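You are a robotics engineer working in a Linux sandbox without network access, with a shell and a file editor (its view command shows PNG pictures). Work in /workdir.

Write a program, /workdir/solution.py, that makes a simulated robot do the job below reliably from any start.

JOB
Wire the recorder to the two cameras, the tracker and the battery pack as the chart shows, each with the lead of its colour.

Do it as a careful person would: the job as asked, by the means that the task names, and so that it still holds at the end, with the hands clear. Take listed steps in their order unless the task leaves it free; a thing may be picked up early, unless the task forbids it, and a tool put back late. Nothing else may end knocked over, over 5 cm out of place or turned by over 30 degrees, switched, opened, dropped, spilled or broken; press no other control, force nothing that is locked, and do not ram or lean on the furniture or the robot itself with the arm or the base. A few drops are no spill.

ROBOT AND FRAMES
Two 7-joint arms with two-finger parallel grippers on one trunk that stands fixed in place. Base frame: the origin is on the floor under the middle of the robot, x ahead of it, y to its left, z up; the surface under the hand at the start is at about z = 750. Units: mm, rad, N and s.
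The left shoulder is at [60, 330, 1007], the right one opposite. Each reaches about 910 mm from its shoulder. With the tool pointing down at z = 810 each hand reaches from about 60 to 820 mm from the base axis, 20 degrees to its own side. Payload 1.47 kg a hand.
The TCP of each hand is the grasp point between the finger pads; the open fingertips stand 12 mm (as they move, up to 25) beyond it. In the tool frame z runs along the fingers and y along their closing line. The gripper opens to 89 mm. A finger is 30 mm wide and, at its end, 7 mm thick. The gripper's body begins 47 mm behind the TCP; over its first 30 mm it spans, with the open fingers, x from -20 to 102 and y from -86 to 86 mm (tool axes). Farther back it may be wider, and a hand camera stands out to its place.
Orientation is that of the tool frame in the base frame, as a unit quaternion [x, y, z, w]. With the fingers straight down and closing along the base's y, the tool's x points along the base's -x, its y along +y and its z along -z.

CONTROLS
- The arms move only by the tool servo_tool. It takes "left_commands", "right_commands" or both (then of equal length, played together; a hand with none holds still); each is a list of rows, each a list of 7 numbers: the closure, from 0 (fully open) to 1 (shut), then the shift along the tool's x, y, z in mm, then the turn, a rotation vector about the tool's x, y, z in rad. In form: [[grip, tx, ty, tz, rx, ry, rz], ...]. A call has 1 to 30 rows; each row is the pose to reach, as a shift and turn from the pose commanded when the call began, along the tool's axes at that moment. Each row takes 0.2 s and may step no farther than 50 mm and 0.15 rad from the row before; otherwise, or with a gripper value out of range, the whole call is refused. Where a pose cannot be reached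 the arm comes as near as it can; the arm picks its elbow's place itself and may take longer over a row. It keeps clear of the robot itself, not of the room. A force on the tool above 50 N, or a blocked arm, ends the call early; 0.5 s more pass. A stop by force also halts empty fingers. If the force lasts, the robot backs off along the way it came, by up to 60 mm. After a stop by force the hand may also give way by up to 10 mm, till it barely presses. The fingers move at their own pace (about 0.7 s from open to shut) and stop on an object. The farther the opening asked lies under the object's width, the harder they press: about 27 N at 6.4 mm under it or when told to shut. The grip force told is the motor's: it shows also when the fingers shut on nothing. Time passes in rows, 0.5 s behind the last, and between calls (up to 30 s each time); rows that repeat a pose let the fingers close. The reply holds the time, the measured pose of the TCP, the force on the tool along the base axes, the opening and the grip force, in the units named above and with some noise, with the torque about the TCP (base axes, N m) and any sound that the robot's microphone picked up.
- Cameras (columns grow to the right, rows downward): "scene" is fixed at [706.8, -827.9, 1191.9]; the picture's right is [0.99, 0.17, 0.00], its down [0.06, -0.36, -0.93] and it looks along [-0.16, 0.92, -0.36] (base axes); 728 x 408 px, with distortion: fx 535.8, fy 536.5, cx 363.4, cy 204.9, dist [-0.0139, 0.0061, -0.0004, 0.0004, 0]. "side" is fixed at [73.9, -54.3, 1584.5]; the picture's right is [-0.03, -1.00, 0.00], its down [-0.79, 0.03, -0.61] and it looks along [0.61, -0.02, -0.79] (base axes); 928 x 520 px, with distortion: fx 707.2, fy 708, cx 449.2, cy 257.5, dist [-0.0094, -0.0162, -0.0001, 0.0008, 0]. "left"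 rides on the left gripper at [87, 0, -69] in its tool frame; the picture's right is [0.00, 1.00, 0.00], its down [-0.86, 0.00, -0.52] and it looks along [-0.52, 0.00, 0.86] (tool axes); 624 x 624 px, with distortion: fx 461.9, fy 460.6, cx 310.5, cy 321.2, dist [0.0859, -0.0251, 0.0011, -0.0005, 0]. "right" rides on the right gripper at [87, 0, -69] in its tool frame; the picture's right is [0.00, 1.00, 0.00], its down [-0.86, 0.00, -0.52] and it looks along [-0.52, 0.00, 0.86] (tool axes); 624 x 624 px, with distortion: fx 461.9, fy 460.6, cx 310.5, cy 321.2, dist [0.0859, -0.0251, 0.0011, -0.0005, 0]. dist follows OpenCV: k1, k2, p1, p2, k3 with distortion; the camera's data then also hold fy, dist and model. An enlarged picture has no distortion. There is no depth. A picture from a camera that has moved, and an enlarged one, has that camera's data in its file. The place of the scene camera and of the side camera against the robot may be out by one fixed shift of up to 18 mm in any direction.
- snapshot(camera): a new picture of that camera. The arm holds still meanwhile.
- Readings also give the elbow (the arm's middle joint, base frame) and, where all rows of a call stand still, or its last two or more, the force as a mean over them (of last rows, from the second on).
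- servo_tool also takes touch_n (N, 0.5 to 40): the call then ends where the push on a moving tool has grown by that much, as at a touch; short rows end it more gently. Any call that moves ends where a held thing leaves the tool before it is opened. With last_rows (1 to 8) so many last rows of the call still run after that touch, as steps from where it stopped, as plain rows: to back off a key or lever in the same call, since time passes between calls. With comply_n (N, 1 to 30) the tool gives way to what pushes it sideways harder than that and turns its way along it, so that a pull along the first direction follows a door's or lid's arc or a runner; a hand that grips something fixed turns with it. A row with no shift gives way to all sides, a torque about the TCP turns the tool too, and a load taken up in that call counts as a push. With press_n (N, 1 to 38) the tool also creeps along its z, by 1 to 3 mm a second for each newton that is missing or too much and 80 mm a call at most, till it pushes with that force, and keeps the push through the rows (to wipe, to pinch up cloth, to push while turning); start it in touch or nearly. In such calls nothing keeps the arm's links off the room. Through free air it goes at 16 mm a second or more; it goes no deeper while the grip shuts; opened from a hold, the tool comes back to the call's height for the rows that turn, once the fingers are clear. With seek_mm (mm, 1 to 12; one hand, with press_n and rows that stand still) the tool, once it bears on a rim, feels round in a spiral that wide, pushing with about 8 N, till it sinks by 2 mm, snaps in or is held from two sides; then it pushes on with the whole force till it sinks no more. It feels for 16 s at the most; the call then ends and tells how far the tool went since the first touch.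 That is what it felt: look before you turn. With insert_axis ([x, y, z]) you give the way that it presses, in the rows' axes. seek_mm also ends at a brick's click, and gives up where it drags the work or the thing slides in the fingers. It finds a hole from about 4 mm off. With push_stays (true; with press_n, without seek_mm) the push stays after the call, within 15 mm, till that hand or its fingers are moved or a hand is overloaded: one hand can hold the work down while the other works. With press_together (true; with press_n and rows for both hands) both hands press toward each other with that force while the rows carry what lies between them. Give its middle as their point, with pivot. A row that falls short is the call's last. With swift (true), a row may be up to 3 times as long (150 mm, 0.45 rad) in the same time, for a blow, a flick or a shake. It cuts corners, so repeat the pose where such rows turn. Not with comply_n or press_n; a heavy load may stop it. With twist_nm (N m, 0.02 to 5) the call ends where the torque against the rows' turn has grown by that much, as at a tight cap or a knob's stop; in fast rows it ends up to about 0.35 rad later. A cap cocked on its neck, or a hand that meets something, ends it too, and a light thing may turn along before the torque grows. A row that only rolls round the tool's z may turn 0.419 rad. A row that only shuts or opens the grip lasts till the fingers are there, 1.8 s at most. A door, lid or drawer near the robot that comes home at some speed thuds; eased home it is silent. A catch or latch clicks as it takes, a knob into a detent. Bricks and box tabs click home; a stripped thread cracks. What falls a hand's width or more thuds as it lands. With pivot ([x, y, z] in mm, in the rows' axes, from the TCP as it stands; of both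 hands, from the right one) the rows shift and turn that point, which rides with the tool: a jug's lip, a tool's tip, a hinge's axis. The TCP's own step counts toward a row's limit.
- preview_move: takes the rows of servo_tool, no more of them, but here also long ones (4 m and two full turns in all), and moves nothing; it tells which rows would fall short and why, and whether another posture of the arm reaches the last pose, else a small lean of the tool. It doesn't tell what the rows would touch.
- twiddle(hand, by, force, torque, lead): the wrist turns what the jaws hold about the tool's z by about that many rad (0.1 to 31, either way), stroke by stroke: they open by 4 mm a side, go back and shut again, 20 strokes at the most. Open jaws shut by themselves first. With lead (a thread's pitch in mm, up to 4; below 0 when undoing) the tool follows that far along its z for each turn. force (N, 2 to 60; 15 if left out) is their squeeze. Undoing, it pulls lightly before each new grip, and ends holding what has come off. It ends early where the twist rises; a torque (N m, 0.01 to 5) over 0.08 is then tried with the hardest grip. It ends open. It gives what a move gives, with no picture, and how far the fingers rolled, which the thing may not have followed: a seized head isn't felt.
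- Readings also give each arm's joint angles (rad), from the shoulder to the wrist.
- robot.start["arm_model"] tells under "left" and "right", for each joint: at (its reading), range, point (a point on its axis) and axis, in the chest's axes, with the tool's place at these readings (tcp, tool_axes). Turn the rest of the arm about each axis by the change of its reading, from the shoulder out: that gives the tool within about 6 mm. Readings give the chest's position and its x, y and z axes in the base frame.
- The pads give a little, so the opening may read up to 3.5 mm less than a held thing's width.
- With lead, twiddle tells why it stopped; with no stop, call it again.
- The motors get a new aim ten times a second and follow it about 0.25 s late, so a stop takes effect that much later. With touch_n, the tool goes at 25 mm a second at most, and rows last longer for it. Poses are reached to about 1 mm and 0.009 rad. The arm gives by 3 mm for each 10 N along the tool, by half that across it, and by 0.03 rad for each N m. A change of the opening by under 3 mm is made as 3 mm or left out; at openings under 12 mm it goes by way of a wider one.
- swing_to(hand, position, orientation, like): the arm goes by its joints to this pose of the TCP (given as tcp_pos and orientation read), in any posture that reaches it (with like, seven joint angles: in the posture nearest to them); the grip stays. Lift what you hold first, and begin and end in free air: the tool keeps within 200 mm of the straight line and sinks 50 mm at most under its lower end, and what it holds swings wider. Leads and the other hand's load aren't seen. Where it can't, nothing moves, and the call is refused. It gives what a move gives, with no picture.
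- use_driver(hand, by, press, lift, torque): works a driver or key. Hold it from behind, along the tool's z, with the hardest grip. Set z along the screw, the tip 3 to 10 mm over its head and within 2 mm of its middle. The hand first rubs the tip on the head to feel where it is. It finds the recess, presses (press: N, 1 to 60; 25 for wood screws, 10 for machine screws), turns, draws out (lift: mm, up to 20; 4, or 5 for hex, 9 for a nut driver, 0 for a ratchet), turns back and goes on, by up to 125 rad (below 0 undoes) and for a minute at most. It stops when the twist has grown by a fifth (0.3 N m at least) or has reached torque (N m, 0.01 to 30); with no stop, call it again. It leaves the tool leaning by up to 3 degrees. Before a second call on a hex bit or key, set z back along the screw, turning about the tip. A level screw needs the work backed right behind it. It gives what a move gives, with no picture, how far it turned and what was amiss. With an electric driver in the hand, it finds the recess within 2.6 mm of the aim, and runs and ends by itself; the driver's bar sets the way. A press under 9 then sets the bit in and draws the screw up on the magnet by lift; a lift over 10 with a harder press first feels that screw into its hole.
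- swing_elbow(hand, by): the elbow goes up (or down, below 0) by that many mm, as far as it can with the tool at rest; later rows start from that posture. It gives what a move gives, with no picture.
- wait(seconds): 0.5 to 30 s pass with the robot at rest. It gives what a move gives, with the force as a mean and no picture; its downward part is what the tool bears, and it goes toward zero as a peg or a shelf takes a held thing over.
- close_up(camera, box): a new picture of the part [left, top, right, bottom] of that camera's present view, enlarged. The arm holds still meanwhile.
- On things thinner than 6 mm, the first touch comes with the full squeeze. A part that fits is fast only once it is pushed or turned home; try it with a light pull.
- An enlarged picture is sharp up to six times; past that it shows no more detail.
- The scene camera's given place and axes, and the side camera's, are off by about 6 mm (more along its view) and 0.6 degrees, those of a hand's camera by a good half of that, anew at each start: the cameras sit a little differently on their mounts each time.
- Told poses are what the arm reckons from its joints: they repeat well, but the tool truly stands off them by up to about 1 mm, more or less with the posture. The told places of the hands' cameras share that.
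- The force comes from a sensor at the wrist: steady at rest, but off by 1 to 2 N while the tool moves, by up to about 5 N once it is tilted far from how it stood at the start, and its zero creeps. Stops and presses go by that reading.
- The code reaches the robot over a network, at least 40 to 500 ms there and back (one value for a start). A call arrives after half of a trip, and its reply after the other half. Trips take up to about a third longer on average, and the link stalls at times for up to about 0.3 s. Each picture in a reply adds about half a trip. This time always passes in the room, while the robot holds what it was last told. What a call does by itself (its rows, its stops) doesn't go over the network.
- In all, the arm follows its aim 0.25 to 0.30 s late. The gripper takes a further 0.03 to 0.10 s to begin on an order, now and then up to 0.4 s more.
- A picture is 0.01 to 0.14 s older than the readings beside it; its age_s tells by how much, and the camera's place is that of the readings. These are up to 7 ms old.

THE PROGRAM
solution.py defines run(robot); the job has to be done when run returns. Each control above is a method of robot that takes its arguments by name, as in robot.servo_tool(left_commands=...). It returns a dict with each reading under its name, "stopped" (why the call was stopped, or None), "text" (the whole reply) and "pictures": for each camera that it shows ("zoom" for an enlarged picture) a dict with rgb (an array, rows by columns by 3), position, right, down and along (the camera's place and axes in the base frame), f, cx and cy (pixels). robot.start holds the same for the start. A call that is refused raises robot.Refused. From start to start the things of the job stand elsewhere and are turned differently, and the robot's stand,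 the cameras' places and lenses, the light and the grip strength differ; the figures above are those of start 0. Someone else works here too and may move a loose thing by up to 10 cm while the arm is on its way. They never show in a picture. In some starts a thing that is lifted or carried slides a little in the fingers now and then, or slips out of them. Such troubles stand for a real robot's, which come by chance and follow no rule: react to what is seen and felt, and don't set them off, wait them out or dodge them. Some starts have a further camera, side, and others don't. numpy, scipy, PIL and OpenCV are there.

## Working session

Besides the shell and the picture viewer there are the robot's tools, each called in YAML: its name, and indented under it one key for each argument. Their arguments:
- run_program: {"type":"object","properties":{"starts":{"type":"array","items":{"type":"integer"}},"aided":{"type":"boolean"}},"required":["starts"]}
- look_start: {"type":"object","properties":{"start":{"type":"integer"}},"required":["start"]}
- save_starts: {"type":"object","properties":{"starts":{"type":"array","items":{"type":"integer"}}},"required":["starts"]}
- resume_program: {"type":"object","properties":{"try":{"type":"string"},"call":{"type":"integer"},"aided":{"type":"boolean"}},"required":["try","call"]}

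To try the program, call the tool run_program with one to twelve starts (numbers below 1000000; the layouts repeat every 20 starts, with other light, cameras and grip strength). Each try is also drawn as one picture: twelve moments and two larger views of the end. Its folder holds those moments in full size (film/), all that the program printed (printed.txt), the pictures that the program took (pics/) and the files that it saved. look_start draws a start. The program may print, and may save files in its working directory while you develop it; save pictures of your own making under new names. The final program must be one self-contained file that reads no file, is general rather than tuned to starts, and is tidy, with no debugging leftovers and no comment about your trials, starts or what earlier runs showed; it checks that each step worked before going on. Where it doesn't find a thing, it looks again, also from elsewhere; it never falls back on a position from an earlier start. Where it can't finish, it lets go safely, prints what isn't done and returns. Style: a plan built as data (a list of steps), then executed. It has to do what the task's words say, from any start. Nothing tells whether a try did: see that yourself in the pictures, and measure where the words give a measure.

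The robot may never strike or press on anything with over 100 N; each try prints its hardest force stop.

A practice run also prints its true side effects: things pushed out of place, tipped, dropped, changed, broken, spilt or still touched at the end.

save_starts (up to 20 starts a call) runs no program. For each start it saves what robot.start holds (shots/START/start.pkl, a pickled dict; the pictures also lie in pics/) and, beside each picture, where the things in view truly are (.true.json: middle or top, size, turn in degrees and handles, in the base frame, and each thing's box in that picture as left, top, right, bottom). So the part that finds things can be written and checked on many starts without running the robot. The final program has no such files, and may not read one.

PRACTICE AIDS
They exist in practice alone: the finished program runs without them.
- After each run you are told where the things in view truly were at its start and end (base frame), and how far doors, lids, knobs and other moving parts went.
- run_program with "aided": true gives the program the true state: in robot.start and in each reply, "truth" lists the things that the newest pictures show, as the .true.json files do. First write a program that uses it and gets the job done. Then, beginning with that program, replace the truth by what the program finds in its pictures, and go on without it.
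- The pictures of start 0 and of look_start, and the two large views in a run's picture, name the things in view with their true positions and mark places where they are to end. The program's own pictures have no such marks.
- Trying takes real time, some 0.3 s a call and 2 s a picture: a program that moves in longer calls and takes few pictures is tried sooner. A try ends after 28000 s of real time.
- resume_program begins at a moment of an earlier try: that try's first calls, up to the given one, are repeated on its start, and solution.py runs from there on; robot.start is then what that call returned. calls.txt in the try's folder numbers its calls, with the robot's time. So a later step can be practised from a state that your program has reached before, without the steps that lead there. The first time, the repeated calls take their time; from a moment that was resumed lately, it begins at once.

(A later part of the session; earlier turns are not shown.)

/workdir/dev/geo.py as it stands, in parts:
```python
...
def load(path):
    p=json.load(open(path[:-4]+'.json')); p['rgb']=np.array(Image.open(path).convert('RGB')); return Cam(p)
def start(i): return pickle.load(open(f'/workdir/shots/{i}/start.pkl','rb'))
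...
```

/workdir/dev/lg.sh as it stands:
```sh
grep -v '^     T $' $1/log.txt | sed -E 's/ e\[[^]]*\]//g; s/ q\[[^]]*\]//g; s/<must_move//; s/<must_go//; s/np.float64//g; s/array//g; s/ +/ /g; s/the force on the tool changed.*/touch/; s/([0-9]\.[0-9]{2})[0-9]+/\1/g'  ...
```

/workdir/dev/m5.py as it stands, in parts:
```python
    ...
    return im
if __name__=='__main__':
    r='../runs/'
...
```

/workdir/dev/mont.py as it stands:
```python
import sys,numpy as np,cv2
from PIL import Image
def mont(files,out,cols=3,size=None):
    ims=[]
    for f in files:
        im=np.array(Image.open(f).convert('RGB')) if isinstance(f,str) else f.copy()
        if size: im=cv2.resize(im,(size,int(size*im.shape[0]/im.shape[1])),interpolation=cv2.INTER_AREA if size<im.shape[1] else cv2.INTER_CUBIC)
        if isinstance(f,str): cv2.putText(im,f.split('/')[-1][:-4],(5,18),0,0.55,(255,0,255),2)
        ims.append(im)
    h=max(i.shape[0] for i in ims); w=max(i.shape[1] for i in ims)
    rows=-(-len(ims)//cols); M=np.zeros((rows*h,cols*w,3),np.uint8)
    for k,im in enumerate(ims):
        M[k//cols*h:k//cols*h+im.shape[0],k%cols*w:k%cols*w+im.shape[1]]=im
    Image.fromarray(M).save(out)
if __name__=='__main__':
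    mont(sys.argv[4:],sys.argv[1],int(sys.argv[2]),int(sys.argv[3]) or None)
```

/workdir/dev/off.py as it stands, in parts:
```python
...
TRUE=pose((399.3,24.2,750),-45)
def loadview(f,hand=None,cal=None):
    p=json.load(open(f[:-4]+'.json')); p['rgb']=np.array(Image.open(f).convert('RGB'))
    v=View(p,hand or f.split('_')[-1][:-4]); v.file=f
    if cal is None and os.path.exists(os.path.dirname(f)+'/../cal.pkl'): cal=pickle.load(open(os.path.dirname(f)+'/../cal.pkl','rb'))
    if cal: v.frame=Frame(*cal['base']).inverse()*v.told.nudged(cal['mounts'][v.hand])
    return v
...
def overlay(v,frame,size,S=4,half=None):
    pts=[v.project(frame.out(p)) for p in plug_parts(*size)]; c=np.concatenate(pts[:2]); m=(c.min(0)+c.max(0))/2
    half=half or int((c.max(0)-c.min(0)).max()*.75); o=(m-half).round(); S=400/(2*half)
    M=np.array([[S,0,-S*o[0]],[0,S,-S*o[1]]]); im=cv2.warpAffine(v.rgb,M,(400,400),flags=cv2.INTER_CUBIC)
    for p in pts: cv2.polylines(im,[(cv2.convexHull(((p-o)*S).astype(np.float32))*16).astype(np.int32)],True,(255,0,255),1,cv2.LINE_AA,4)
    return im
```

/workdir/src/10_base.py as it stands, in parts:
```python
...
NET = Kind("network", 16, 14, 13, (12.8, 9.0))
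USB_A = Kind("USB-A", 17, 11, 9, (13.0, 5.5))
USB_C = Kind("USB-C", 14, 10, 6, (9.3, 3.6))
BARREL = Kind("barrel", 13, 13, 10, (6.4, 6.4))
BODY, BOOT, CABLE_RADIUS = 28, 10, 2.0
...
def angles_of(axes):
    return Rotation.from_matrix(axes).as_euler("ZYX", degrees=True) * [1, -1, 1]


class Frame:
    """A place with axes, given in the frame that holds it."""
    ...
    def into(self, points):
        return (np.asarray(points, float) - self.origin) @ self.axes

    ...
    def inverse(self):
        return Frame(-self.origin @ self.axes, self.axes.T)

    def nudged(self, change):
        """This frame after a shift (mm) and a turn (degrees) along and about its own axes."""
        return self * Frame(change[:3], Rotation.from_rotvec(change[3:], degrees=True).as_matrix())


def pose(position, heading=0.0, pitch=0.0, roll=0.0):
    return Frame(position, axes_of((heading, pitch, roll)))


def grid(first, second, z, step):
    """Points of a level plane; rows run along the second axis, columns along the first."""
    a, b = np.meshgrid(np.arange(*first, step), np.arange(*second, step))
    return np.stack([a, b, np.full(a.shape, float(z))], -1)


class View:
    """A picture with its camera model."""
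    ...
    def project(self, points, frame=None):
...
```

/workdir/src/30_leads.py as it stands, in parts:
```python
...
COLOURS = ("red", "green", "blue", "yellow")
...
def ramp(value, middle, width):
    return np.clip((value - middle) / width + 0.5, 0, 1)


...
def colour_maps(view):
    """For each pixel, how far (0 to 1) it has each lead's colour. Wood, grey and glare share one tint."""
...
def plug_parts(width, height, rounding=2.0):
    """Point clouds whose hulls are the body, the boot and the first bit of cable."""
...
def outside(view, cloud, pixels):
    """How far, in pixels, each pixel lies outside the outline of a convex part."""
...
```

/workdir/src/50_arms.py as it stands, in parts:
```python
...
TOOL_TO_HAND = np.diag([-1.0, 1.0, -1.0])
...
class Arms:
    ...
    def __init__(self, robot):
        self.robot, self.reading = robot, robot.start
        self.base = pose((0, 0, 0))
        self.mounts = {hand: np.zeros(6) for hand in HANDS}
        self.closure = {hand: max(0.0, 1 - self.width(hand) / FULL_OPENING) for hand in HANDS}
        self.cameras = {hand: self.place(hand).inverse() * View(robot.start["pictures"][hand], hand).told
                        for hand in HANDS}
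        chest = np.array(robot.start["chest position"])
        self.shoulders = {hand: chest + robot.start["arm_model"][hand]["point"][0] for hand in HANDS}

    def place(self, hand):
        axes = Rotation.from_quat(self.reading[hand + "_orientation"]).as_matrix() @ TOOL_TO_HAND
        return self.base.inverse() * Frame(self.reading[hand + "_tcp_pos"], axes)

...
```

View /workdir/v/a.png

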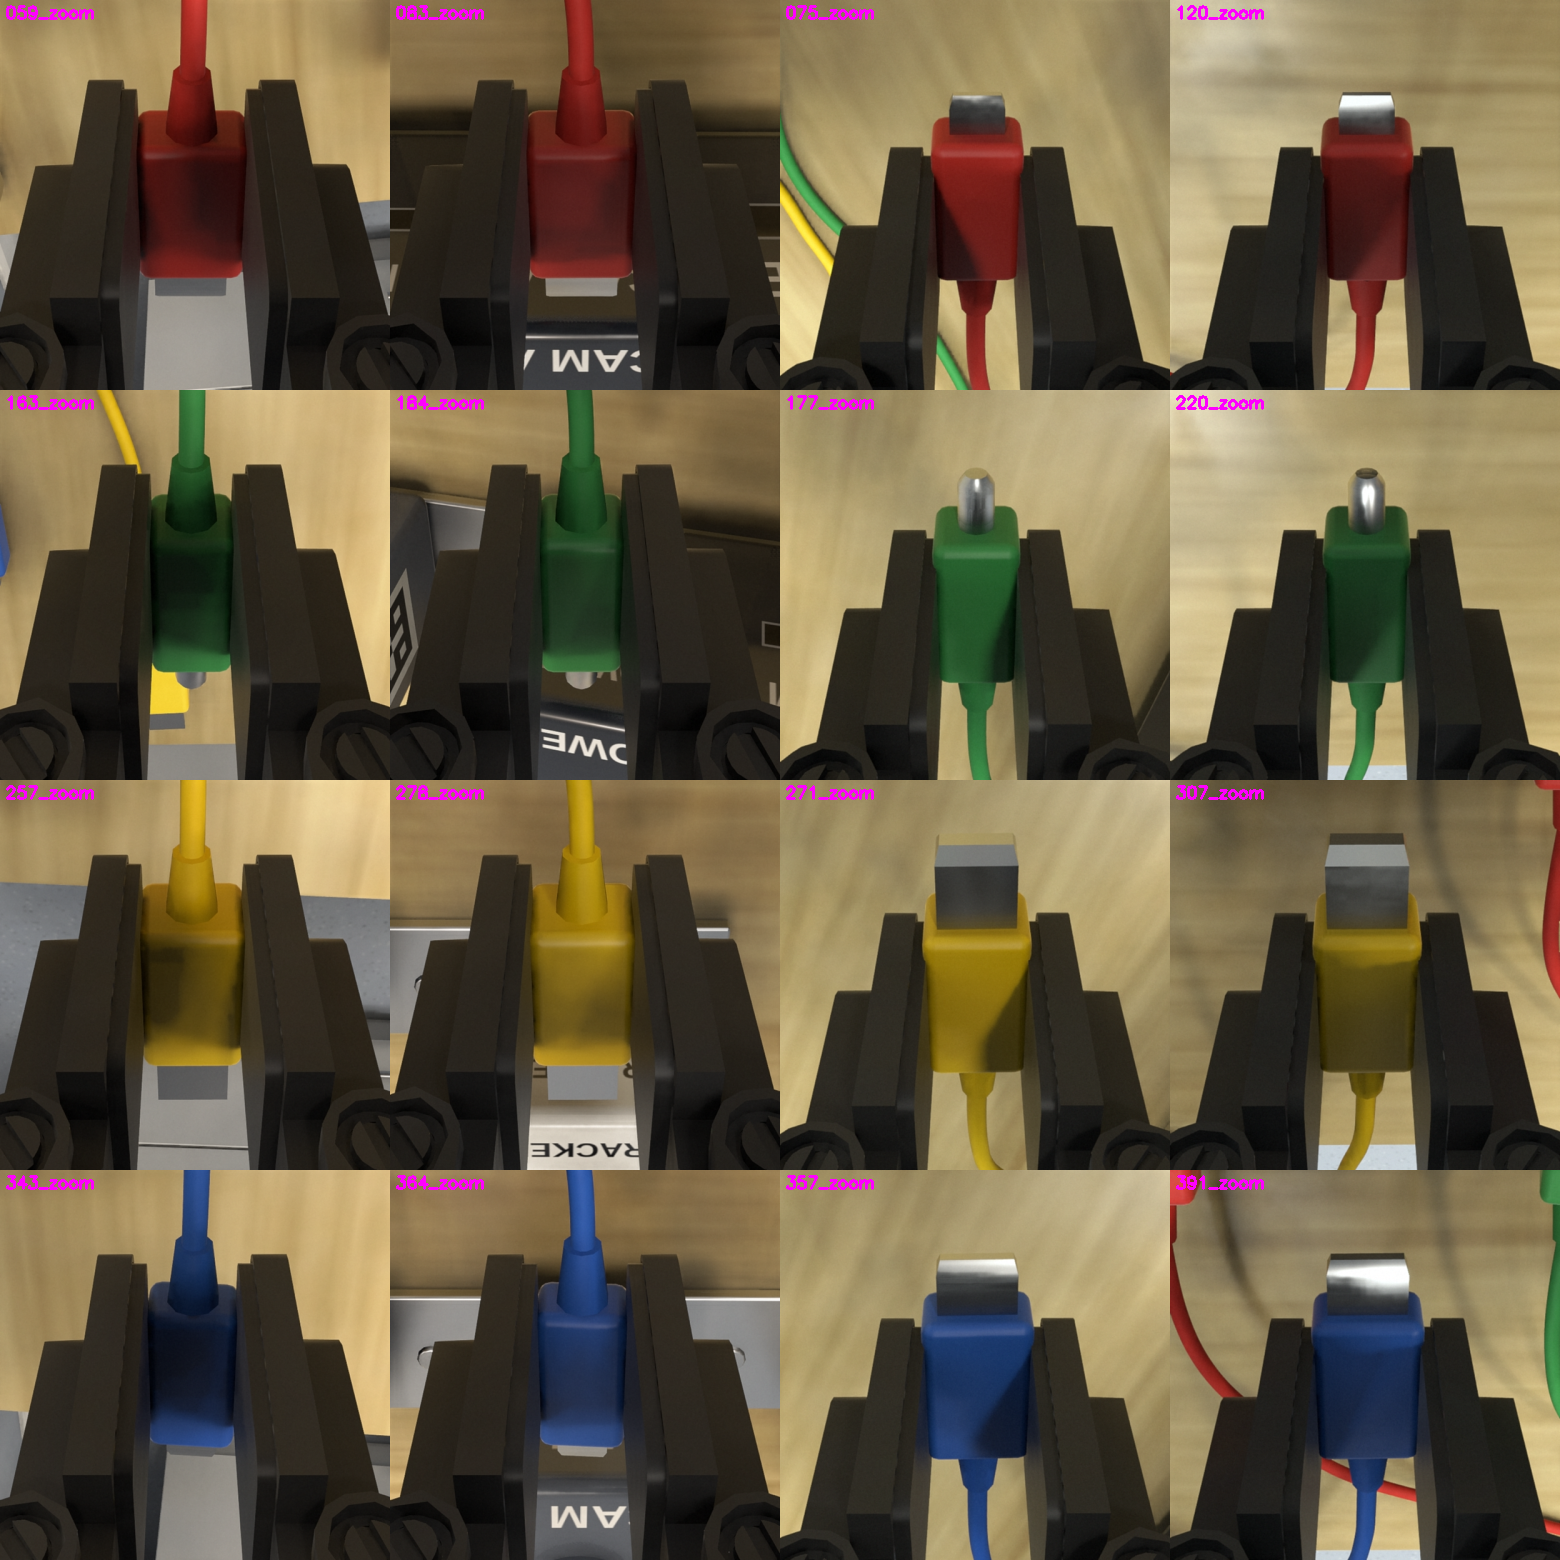

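```bash
cd /workdir && grep -l "seek" runs/*/log.txt runs/*/printed.txt runs/*/calls.txt 2>/dev/null; grep -h -A3 -B2 "seek" runs/00[56]_start0/printed.txt runs/00[56]_start0/log.txt 2>/dev/null | cut -c1-520 | head -30; cat runs/011_start3/pics/075_zoom.json; echo; cat runs/011_start3/pics/067_right.json; python3 -c "
import json,glob
for f in sorted(glob.glob('/workdir/shots/*/pics/*scene.json'))[:20]: 
    p=json.load(open(f)); print(f.split('/')[3],p['position'],end='; ')"
```

```text
runs/006_start0/printed.txt
yellow plug [ -0.71 -13.43  35.  ] -45.0 92 [16.0, 14.0, 51.0]
87.4  r uvz [165.67 -38.68  56.  ] err [-0.82 -0.68  0.5 ] ang [-135.08   -0.32    0.13] F [ 0.07  0.35 -0.1 ] w 16.0 27.3 q [ 1.38  0.47 -0.95  2.17  0.56  0.76 -0.73] None
93.3 seek r uvz [164.33 -23.76  58.8 ] err [-2.17 14.24  3.3 ] ang [-135.08    2.66    0.14] F [-0.49 -1.48  0.5 ] w 16.0 26.9 q [ 1.33  0.53 -0.92  2.07  0.53  0.85 -0.68] stopped in row 5 (right hand): it sank and bears again, or is held from two sides; the commanded pose is now the measured one
     the right tool went since the first touch: [5.2, 8.2, 4.1]
     stopped in row 5 (right hand): it sank and bears again, or is held from two sides; the commanded pose is now the measured one
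94.9 wait r uvz [164.4  -23.83  58.8 ] err [ 0.07 -0.07  0.  ] ang [-134.97    2.66    0.14] F [-0.42 -1.13  0.1 ] w 16.0 27.0 q [ 1.33  0.53 -0.92  2.07  0.53  0.85 -0.68] None
{"position": [698.1, -160.8, 921.3], "right": [-0.9172, -0.3984, -0.0004], "down": [-0.3409, 0.7842, 0.5185], "along": [-0.2062, 0.4758, -0.8551], "f": 1217.9, "cx": 313.2, "cy": 119.3, "age_s": 0.034}
{"position": [706.5, -172.6, 955.1], "right": [-0.9063, -0.4227, -0.0013], "down": [-0.3631, 0.7769, 0.5143], "along": [-0.2164, 0.4665, -0.8577], "f": 461.9, "cx": 310.5, "cy": 321.2, "fy": 460.6, "dist": [0.0859, -0.0251, 0.0011, -0.0005, 0], "model": "radial", "age_s": 0.037}0 [706.8, -827.9, 1191.9]; 1 [-105.7, 158.6, 1255.5]; 10 [699.5, -839.9, 1266.0]; 11 [734.7, -810.8, 1262.9]; 12 [746.4, -834.3, 1133.1]; 13 [646.4, -880.7, 1183.1]; 14 [762.3, -799.9, 1234.0]; 15 [601.4, -882.4, 1192.2]; 16 [891.2, -811.5, 1174.2]; 17 [869.6, -785.1, 1274.9]; 18 [950.7, -817.4, 1178.7]; 19 [729.4, -822.4, 1239.1]; 2 [716.2, -833.9, 1253.3]; 3 [-163.0, 112.4, 1157.2]; 4 [865.8, -789.2, 1203.8]; 5 [931.0, -746.9, 1183.5]; 6 [693.5, -834.4, 1256.2]; 7 [923.5, -754.4, 1222.3]; 8 [-118.4, 177.4, 1268.7]; 9 [-192.8, 186.6, 1108.0]; 
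```

```bash
cd /workdir && cat > dev/t6.py <<'EOF'
exec(open('/workdir/dev/off.py').read())
import re
def cases(run):
    zs=sorted(glob.glob(run+'/pics/*_zoom.png')); ls=[l for l in open(run+'/log.txt') if l.startswith('INHAND')]
    cal=pickle.load(open(run+'/cal.pkl','rb'))
    st=pickle.load(open('/workdir/shots/%s/start.pkl'%run.split('start')[-1],'rb'))
    out=[]
    for f,l in zip(zs,ls):
        w=l.split(); hand=w[1]; kind={k.name:k for k in (NET,USB_A,USB_C,BARREL)}[w[2]]
        a=[np.array(x.split(),float) for x in re.findall(r'\[([^\]]*)\]',l)]
        v=loadview(f,hand)
        axes = Rotation.from_quat(st[hand + "_orientation"]).as_matrix() @ TOOL_TO_HAND
        cam=Frame(st[hand+'_tcp_pos'],axes).inverse()*View(st['pictures'][hand],hand).told
        v.frame=cam.nudged(cal['mounts'][hand])
        fr=pose(a[0],*a[1]); m=colour_maps(v); px=v.project(fr.out([-14,0,0])).astype(int)
        colour=COLOURS[m[px[1]-20:px[1]+20,px[0]-20:px[0]+20].mean((0,1)).argmax()]
        out.append((hand,colour,kind,fr,v))
    return sorted(out,key=lambda c:(c[1],c[0]))
if __name__=='__main__':
    ims=[]
    for run in ('runs/011_start3','runs/011_start8'):
        for hand,colour,kind,fr,v in cases(run):
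            ims.append(overlay(v,fr,(kind.width,kind.height)))
    mont(ims[::2],'v/a.png',4,390)
    ims=[]
    for hand,colour,kind,fr,v in cases('runs/011_start8'):
        ims.append((np.repeat(colour_maps(v)[...,COLOURS.index(colour)][...,None],3,2)*255).astype(np.uint8))
    mont(ims,'v/b.png',8,190)
EOF
python3 dev/t6.py
```

```text
(no output)
```

View /workdir/v/a.png

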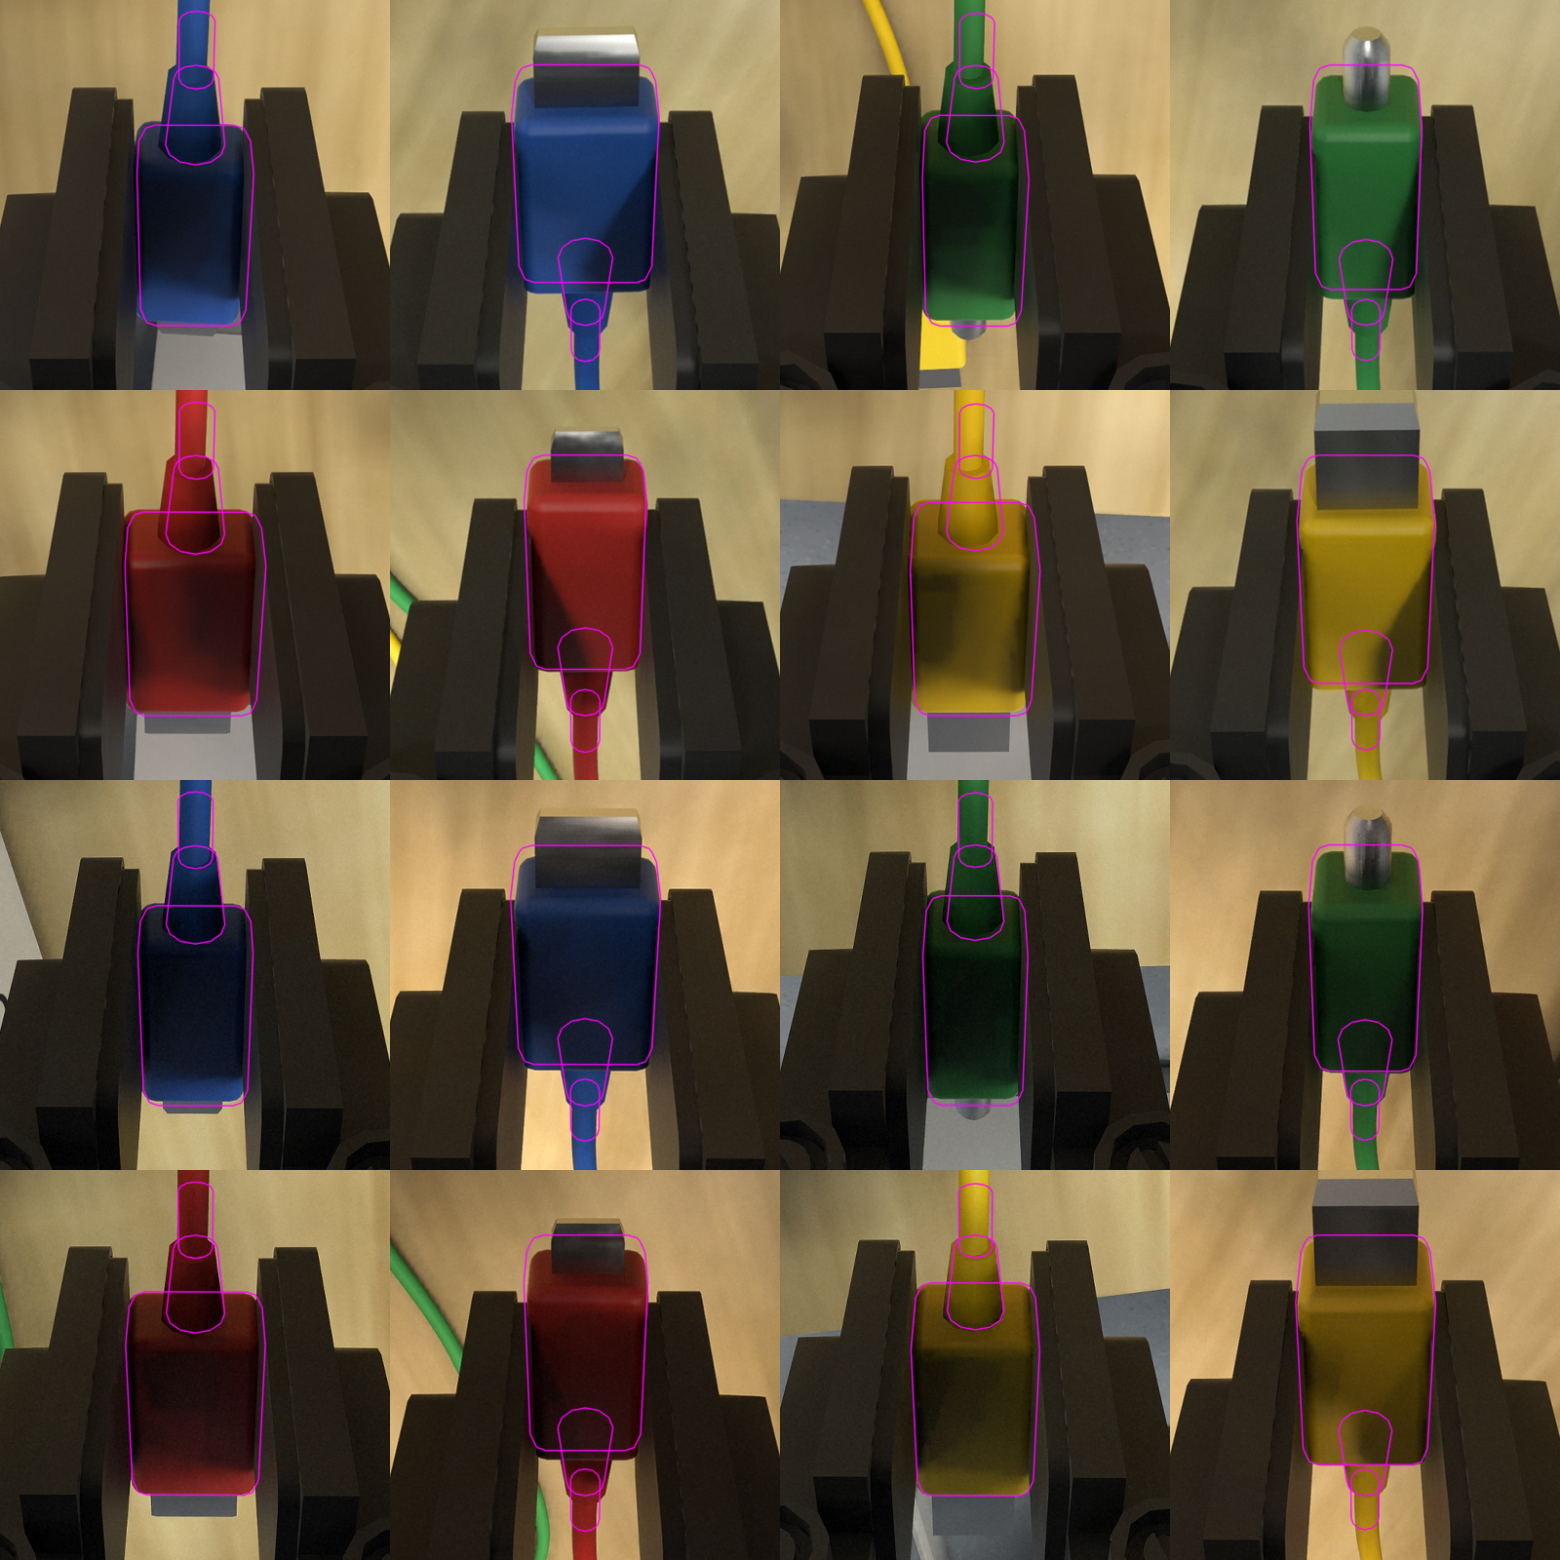

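View /workdir/v/b.png

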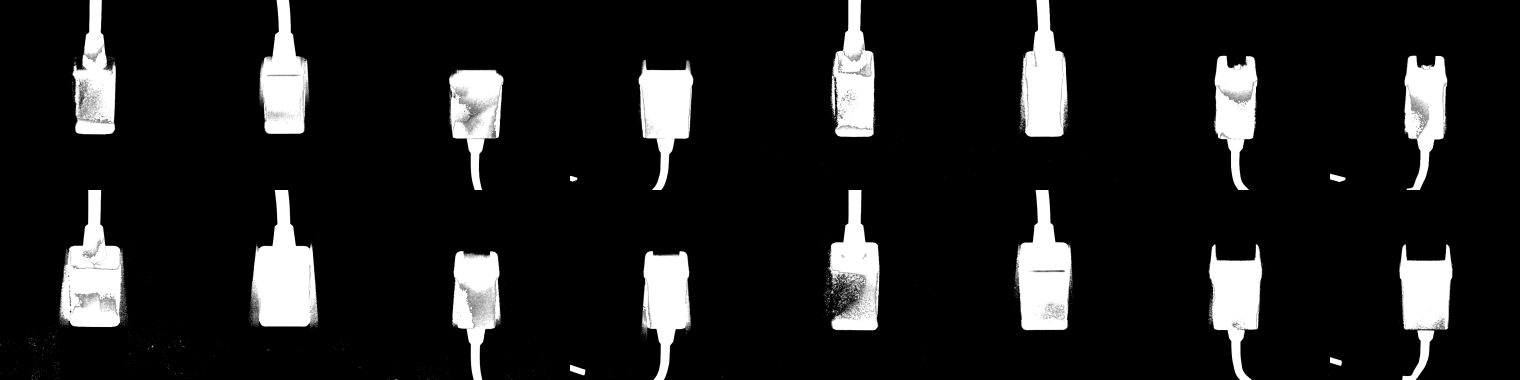

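```bash
cd /workdir && cat > dev/t7.py <<'EOF'
exec(open('/workdir/dev/t6.py').read().split("if __name__")[0])
def strength(view, colour, frame):
    """signed closeness to the plug's own hue, against everything else"""
    rgb=cv2.GaussianBlur(view.rgb.astype(np.float32),(0,0),1.5)
    logs=np.log(rgb+4); h=np.stack([logs[...,0]-logs[...,1],logs[...,2]-logs[...,1]],-1)
    return h
def end_rows(view, frame, kind):
    parts=plug_parts(kind.width,kind.height)
    b=view.project(frame.out(parts[0]))[:,1]; t=view.project(frame.out(parts[1]))[:,1]
    return np.array([b.min(),b.max(),t.min() if t.min()<b.min() else t.max()])
def fit_held(view, colour, kind, guess, spread):
    own=colour_maps(view)[..., COLOURS.index(colour)]; parts=plug_parts(kind.width,kind.height)
    lit=ramp(cv2.GaussianBlur(view.rgb,(0,0),1.0).max(-1),50,16)
    tip = np.array(list(itertools.product((0, kind.nose), (-0.42 * kind.width, 0.42 * kind.width), (-0.33 * kind.height, 0.33 * kind.height))))
    scale = view.focal[0] / np.linalg.norm(guess.origin - view.frame.origin)
    def placed(x): return guess.nudged([x[0],x[1],x[2],0,x[3],x[4]])
    def outline(frame,pixels): return np.min([outside(view, frame.out(part), pixels) for part in parts[:2]]+[outside(view,frame.out(parts[2]),pixels)], axis=0)
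    values=np.zeros(5)
    for blur in (2*scale,0.6*scale,0.2*scale):
        frame=placed(values)
        pixels=grid((0,own.shape[1]),(0,own.shape[0]),0,max(2,int(blur*.7)))[...,:2].reshape(-1,2)
        strip=np.array(list(itertools.product((-BODY-BOOT-4,8),(-kind.width/2+1.2,kind.width/2-1.2),(-kind.height/2,kind.height/2))))
        pixels=pixels[(abs(outline(frame,pixels))<3*blur+.5*scale)&(outside(view,frame.out(strip),pixels)<0)]
        cells=tuple(pixels.astype(int).T[::-1])
        weight=lit[cells]
        if frame.into(view.frame.origin)[0]>0: weight=weight*ramp(outside(view,frame.out(tip),pixels),0,scale*.3)
        seen=(cv2.GaussianBlur(own*lit,(0,0),blur*.7)/(cv2.GaussianBlur(lit,(0,0),blur*.7)+1e-3))[cells]
        weight=weight*40/np.sqrt(len(pixels))
        def errors(x):
            inside=0.5-0.5*np.tanh(outline(placed(x),pixels)/blur)
            return np.r_[weight*(inside-seen),x/spread]
        fit=least_squares(lambda s:errors(s-10),values+10,diff_step=1e-3,xtol=1e-3,max_nfev=20); values=fit.x-10
    return placed(values), np.sqrt((fit.fun[:-5]**2).sum()/(weight**2).sum()),scale
if __name__=='__main__':
  for run in ('runs/011_start3','runs/011_start8'):
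    prev=None
    for k,(hand,colour,kind,fr,v) in enumerate(cases(run)):
        f,m,sc=fit_held(v,colour,kind,fr,np.array([3,1,3,8,2]))
        r=(end_rows(v,f,kind)-end_rows(v,fr,kind))/sc
        d=fr.inverse()*f
        print(hand[0],colour[:3],kind.name[:5].ljust(5),d.origin,round(angles_of(d.axes)[1],1),r,round(m,2),end=' | ' if k%2==0 else '\n')
EOF
time python3 dev/t7.py
```

```text
l blu USB-C [ 6.06 -0.51 -4.82] 5.9 [ 0.31 -0.28  0.2 ] 0.32 | l blu USB-C [ 4.82 -0.21 -3.91] 5.7 [-0.07 -0.34 -0.27] 0.27
r blu USB-A [-3.55  0.08 -2.9 ] -3.2 [1.4  1.16 1.44] 0.16 | r blu USB-A [-3.51 -0.12 -2.92] -3.2 [1.39 1.11 1.41] 0.15
l gre barre [ 2.3  -0.71 -2.27] 5.0 [-0.77 -0.88 -1.36] 0.14 | l gre barre [ 2.86 -0.39 -2.6 ] 6.0 [-0.75 -0.85 -1.4 ] 0.15
r gre barre [-3.44  0.01 -4.69] -9.1 [0.93 1.11 2.41] 0.2 | r gre barre [-3.16 -0.66 -4.13] -7.9 [0.87 1.1  2.18] 0.19
l red USB-A [ 1.16 -0.81 -1.21] 2.3 [-0.48 -0.42 -0.69] 0.14 | l red USB-A [ 0.64 -0.46 -0.91] 1.7 [-0.57 -0.45 -0.71] 0.14
r red USB-C [-0.32 -0.42 -0.92] -2.4 [-0.11  0.26  0.57] 0.14 | r red USB-C [-0.75 -0.4  -1.47] -3.0 [-0.03  0.3   0.67] 0.14
l yel netwo [ 1.56 -0.71 -1.37] 4.0 [-0.51 -0.54 -1.08] 0.14 | l yel netwo [ 1.6  -0.36 -1.48] 4.0 [-0.61 -0.56 -1.11] 0.15
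r yel netwo [-2.79  0.07 -4.74] -9.6 [0.47 0.7  2.16] 0.22 | r yel netwo [-2.51 -0.1  -4.15] -7.2 [0.37 0.41 1.52] 0.29
l blu USB-C [-13.16   0.46   9.19] -21.0 [ 2.64 -0.59  5.69] 0.26 | l blu USB-C [ 1.6  -0.31 -2.23] -0.1 [-0.12 -0.74  0.08] 0.22
r blu USB-A [-4.94 -0.45 -5.01] -3.5 [1.3  0.58 0.81] 0.22 | r blu USB-A [-5.4  -0.07 -5.46] -3.6 [1.46 0.55 0.82] 0.18
l gre barre [ 2.03 -0.41 -2.32] 4.4 [-0.79 -0.95 -1.28] 0.14 | l gre barre [ 2.07  0.12 -2.38] 4.4 [-0.84 -0.97 -1.3 ] 0.15
r gre barre [-3.86 -0.17 -6.2 ] -8.4 [0.41 0.1  1.27] 0.24 | r gre barre [-4.54 -0.9  -6.89] -8.8 [0.51 0.19 1.33] 0.24
l red USB-A [ 1.87 -0.42 -1.33] 2.3 [ 0.1   0.03 -0.06] 0.13 | l red USB-A [ 0.8  -0.04 -0.73] 0.4 [ 0.05 -0.08  0.1 ] 0.16
r red USB-C [-1.8  -0.5  -1.33] -2.9 [0.85 1.06 1.35] 0.14 | r red USB-C [-2.38 -0.6  -1.93] -3.4 [1.   1.15 1.47] 0.15
l yel netwo [ 2.33 -0.45 -1.71] 3.5 [ 0.05 -0.15 -0.31] 0.13 | l yel netwo [ 2.19 -0.13 -1.65] 3.4 [-0.01 -0.21 -0.38] 0.15
r yel netwo [-2.96  0.12 -5.95] -9.9 [ 0.03 -0.04  1.48] 0.21 | r yel netwo [-2.86 -0.32 -5.76] -8.7 [-0.06 -0.19  1.13] 0.25
real	0m16.279s
user	0m23.380s
sys	0m0.734s
```

```bash
cd /workdir && cat dev/t4.py; grep -h LEAD runs/011_start*/log.txt runs/009_start*/log.txt| sed -E 's/np.float64//g; s/array//g; s/ +/ /g' | head -12; python3 - <<'EOF'
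exec(open('/workdir/dev/off.py').read())
R=[]
for s in range(20):
    T=json.load(open(glob.glob(f'/workdir/shots/{s}/pics/*scene.true.json')[0])); things={}
    for f in glob.glob(f'/workdir/shots/{s}/pics/*.true.json'):
        T=json.load(open(f)); T=T['things'] if isinstance(T,dict) else T
        for t in T:
            if t['name'].endswith('plug'): things[(t['name'],*np.round(t['centre']))]=t
    for c in COLOURS:
        p=sorted([(*TRUE.into(t['centre'])[:2],(t['yaw']+135)%360) for k,t in things.items() if k[0].startswith(c)])
        if len(p)==2: R.append([*p[0],p[1][0],p[1][1],(p[1][2]+180)%360-180,p[1][0]-p[0][0]])
R=np.array(R); print(len(R)); print(R.min(0)); print(R.max(0))
EOF
```

```text
from off import *
import re
KINDS=dict(red=[USB_A,USB_C],blue=[USB_A,USB_C],green=[BARREL],yellow=[NET])
COL=dict(red=(255,0,0),green=(0,200,0),blue=(60,60,255),yellow=(255,255,0))
def truths(run):
    L=[l for l in open(run+'/log.txt') if l.startswith('     T')] if os.path.exists(run+'/log.txt') else []
    out=[]
    for l in L[-6:]:
        for m in re.finditer(r'(\w) \[(\S+) (\S+) (\S+)\] (\d+)',l): out.append((m[1],np.array([float(m[k]) for k in (2,3,4)]),float(m[5])))
    return out
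ims=[]
for run in sys.argv[1:]:
    fs=handpics(run); t0=time.time()
    cv=loadview(fs[8]); chart=find_chart(cv)
    print(run,chart and (chart.origin,angles_of(chart.axes)),chart and read_chart(cv,chart),round(time.time()-t0,1))
    chart=chart or pose((190,285,0),0,0,63)
    tm=TableMap([loadview(f) for f in fs[9:11]],chart)
    im=np.zeros(tm.source.shape+(3,),np.float32)+(tm.source>=0)[...,None]*50
    for c in COLOURS: im+=tm.of(c)[...,None]*np.array(COL[c])*.8
    im=np.clip(im,0,255).astype(np.uint8); T=truths(run)
    for c in COLOURS:
        t0=time.time(); P=tm.plugs(c,KINDS[c]); s=''
        for p in P:
            cen=p.frame.out([(p.kind.nose-38)/2,0,0])
            e=min([(np.linalg.norm(t[1]-cen),tuple((cen-t[1]).round(1)),round((p.heading-t[2]+180)%360-180,1)) for t in T if t[0]==c[0]] or [(0,(),0)])
            s+=f' | {p.kind.name} {p.on_side} {cen.round()} mf{p.misfit:.2f} err {np.array(e[1])} {e[2]}'
            cv2.line(im,tm.cell(p.frame.out([8,0,0]))[::-1],tm.cell(p.tail)[::-1],(255,255,255))
        if len(P)>=2:
            path,cov=tm.trace(c,P[0].tail,P[1].tail); im[tm.cell(path)]=255; s+=f' len {np.linalg.norm(np.diff(path,axis=0),axis=1).sum():.0f} cov {cov}'
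        print('  ',c,s,round(time.time()-t0,1))
    ims.append(im[::-1][:360].copy())
mont(ims,'v/a.png',2)
LEAD red [('USB-A', ([ 16., 109., 6.]), 173, (0.07)), ('USB-C', ([396., 61., 5.]), -8, (0.08))] 0
LEAD green [('barrel', ([ 88., 170., 6.]), 178, (0.1)), ('barrel', ([471., 167., 6.]), 0, (0.09))] 0
LEAD blue [('USB-C', ([ 31., 232., 5.]), 180, (0.13)), ('USB-A', ([414., 236., 6.]), 2, (0.13))] 0
LEAD yellow [('network', ([-25., 181., 7.]), -178, (0.11)), ('network', ([357., 200., 7.]), 3, (0.1))] 0
LEAD green [('barrel', ([ 88., 170., 6.]), 179, (0.1)), ('barrel', ([471., 167., 6.]), 0, (0.1))] 0
LEAD blue [('USB-C', ([ 31., 231., 5.]), -180, (0.13)), ('USB-A', ([414., 236., 6.]), 2, (0.14))] 0
LEAD yellow [('network', ([-25., 181., 7.]), -178, (0.1)), ('network', ([358., 200., 8.]), 3, (0.08))] 0
LEAD blue [('USB-C', ([ 32., 231., 5.]), -180, (0.15)), ('USB-A', ([414., 236., 6.]), 2, (0.14))] 0
LEAD yellow [('network', ([-24., 181., 7.]), -178, (0.11)), ('network', ([357., 200., 7.]), 3, (0.1))] 0
LEAD blue [('USB-C', ([ 31., 231., 5.]), -180, (0.13)), ('USB-A', ([414., 236., 6.]), 2, (0.14))] 0
LEAD red [('USB-A', ([ 82., 121., 6.]), 172, (0.06)), ('USB-C', ([460., 72., 5.]), -8, (0.1))] 0
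LEAD green [('barrel', ([ -4., 175., 6.]), 177, (0.09)), ('barrel', ([378., 159., 6.]), -2, (0.08))] 0
80
[-34.01  58.34 161.   342.88  58.34 -16.   348.6 ]
[138.52 266.23 225.   516.12 271.18  19.   385.37]
```

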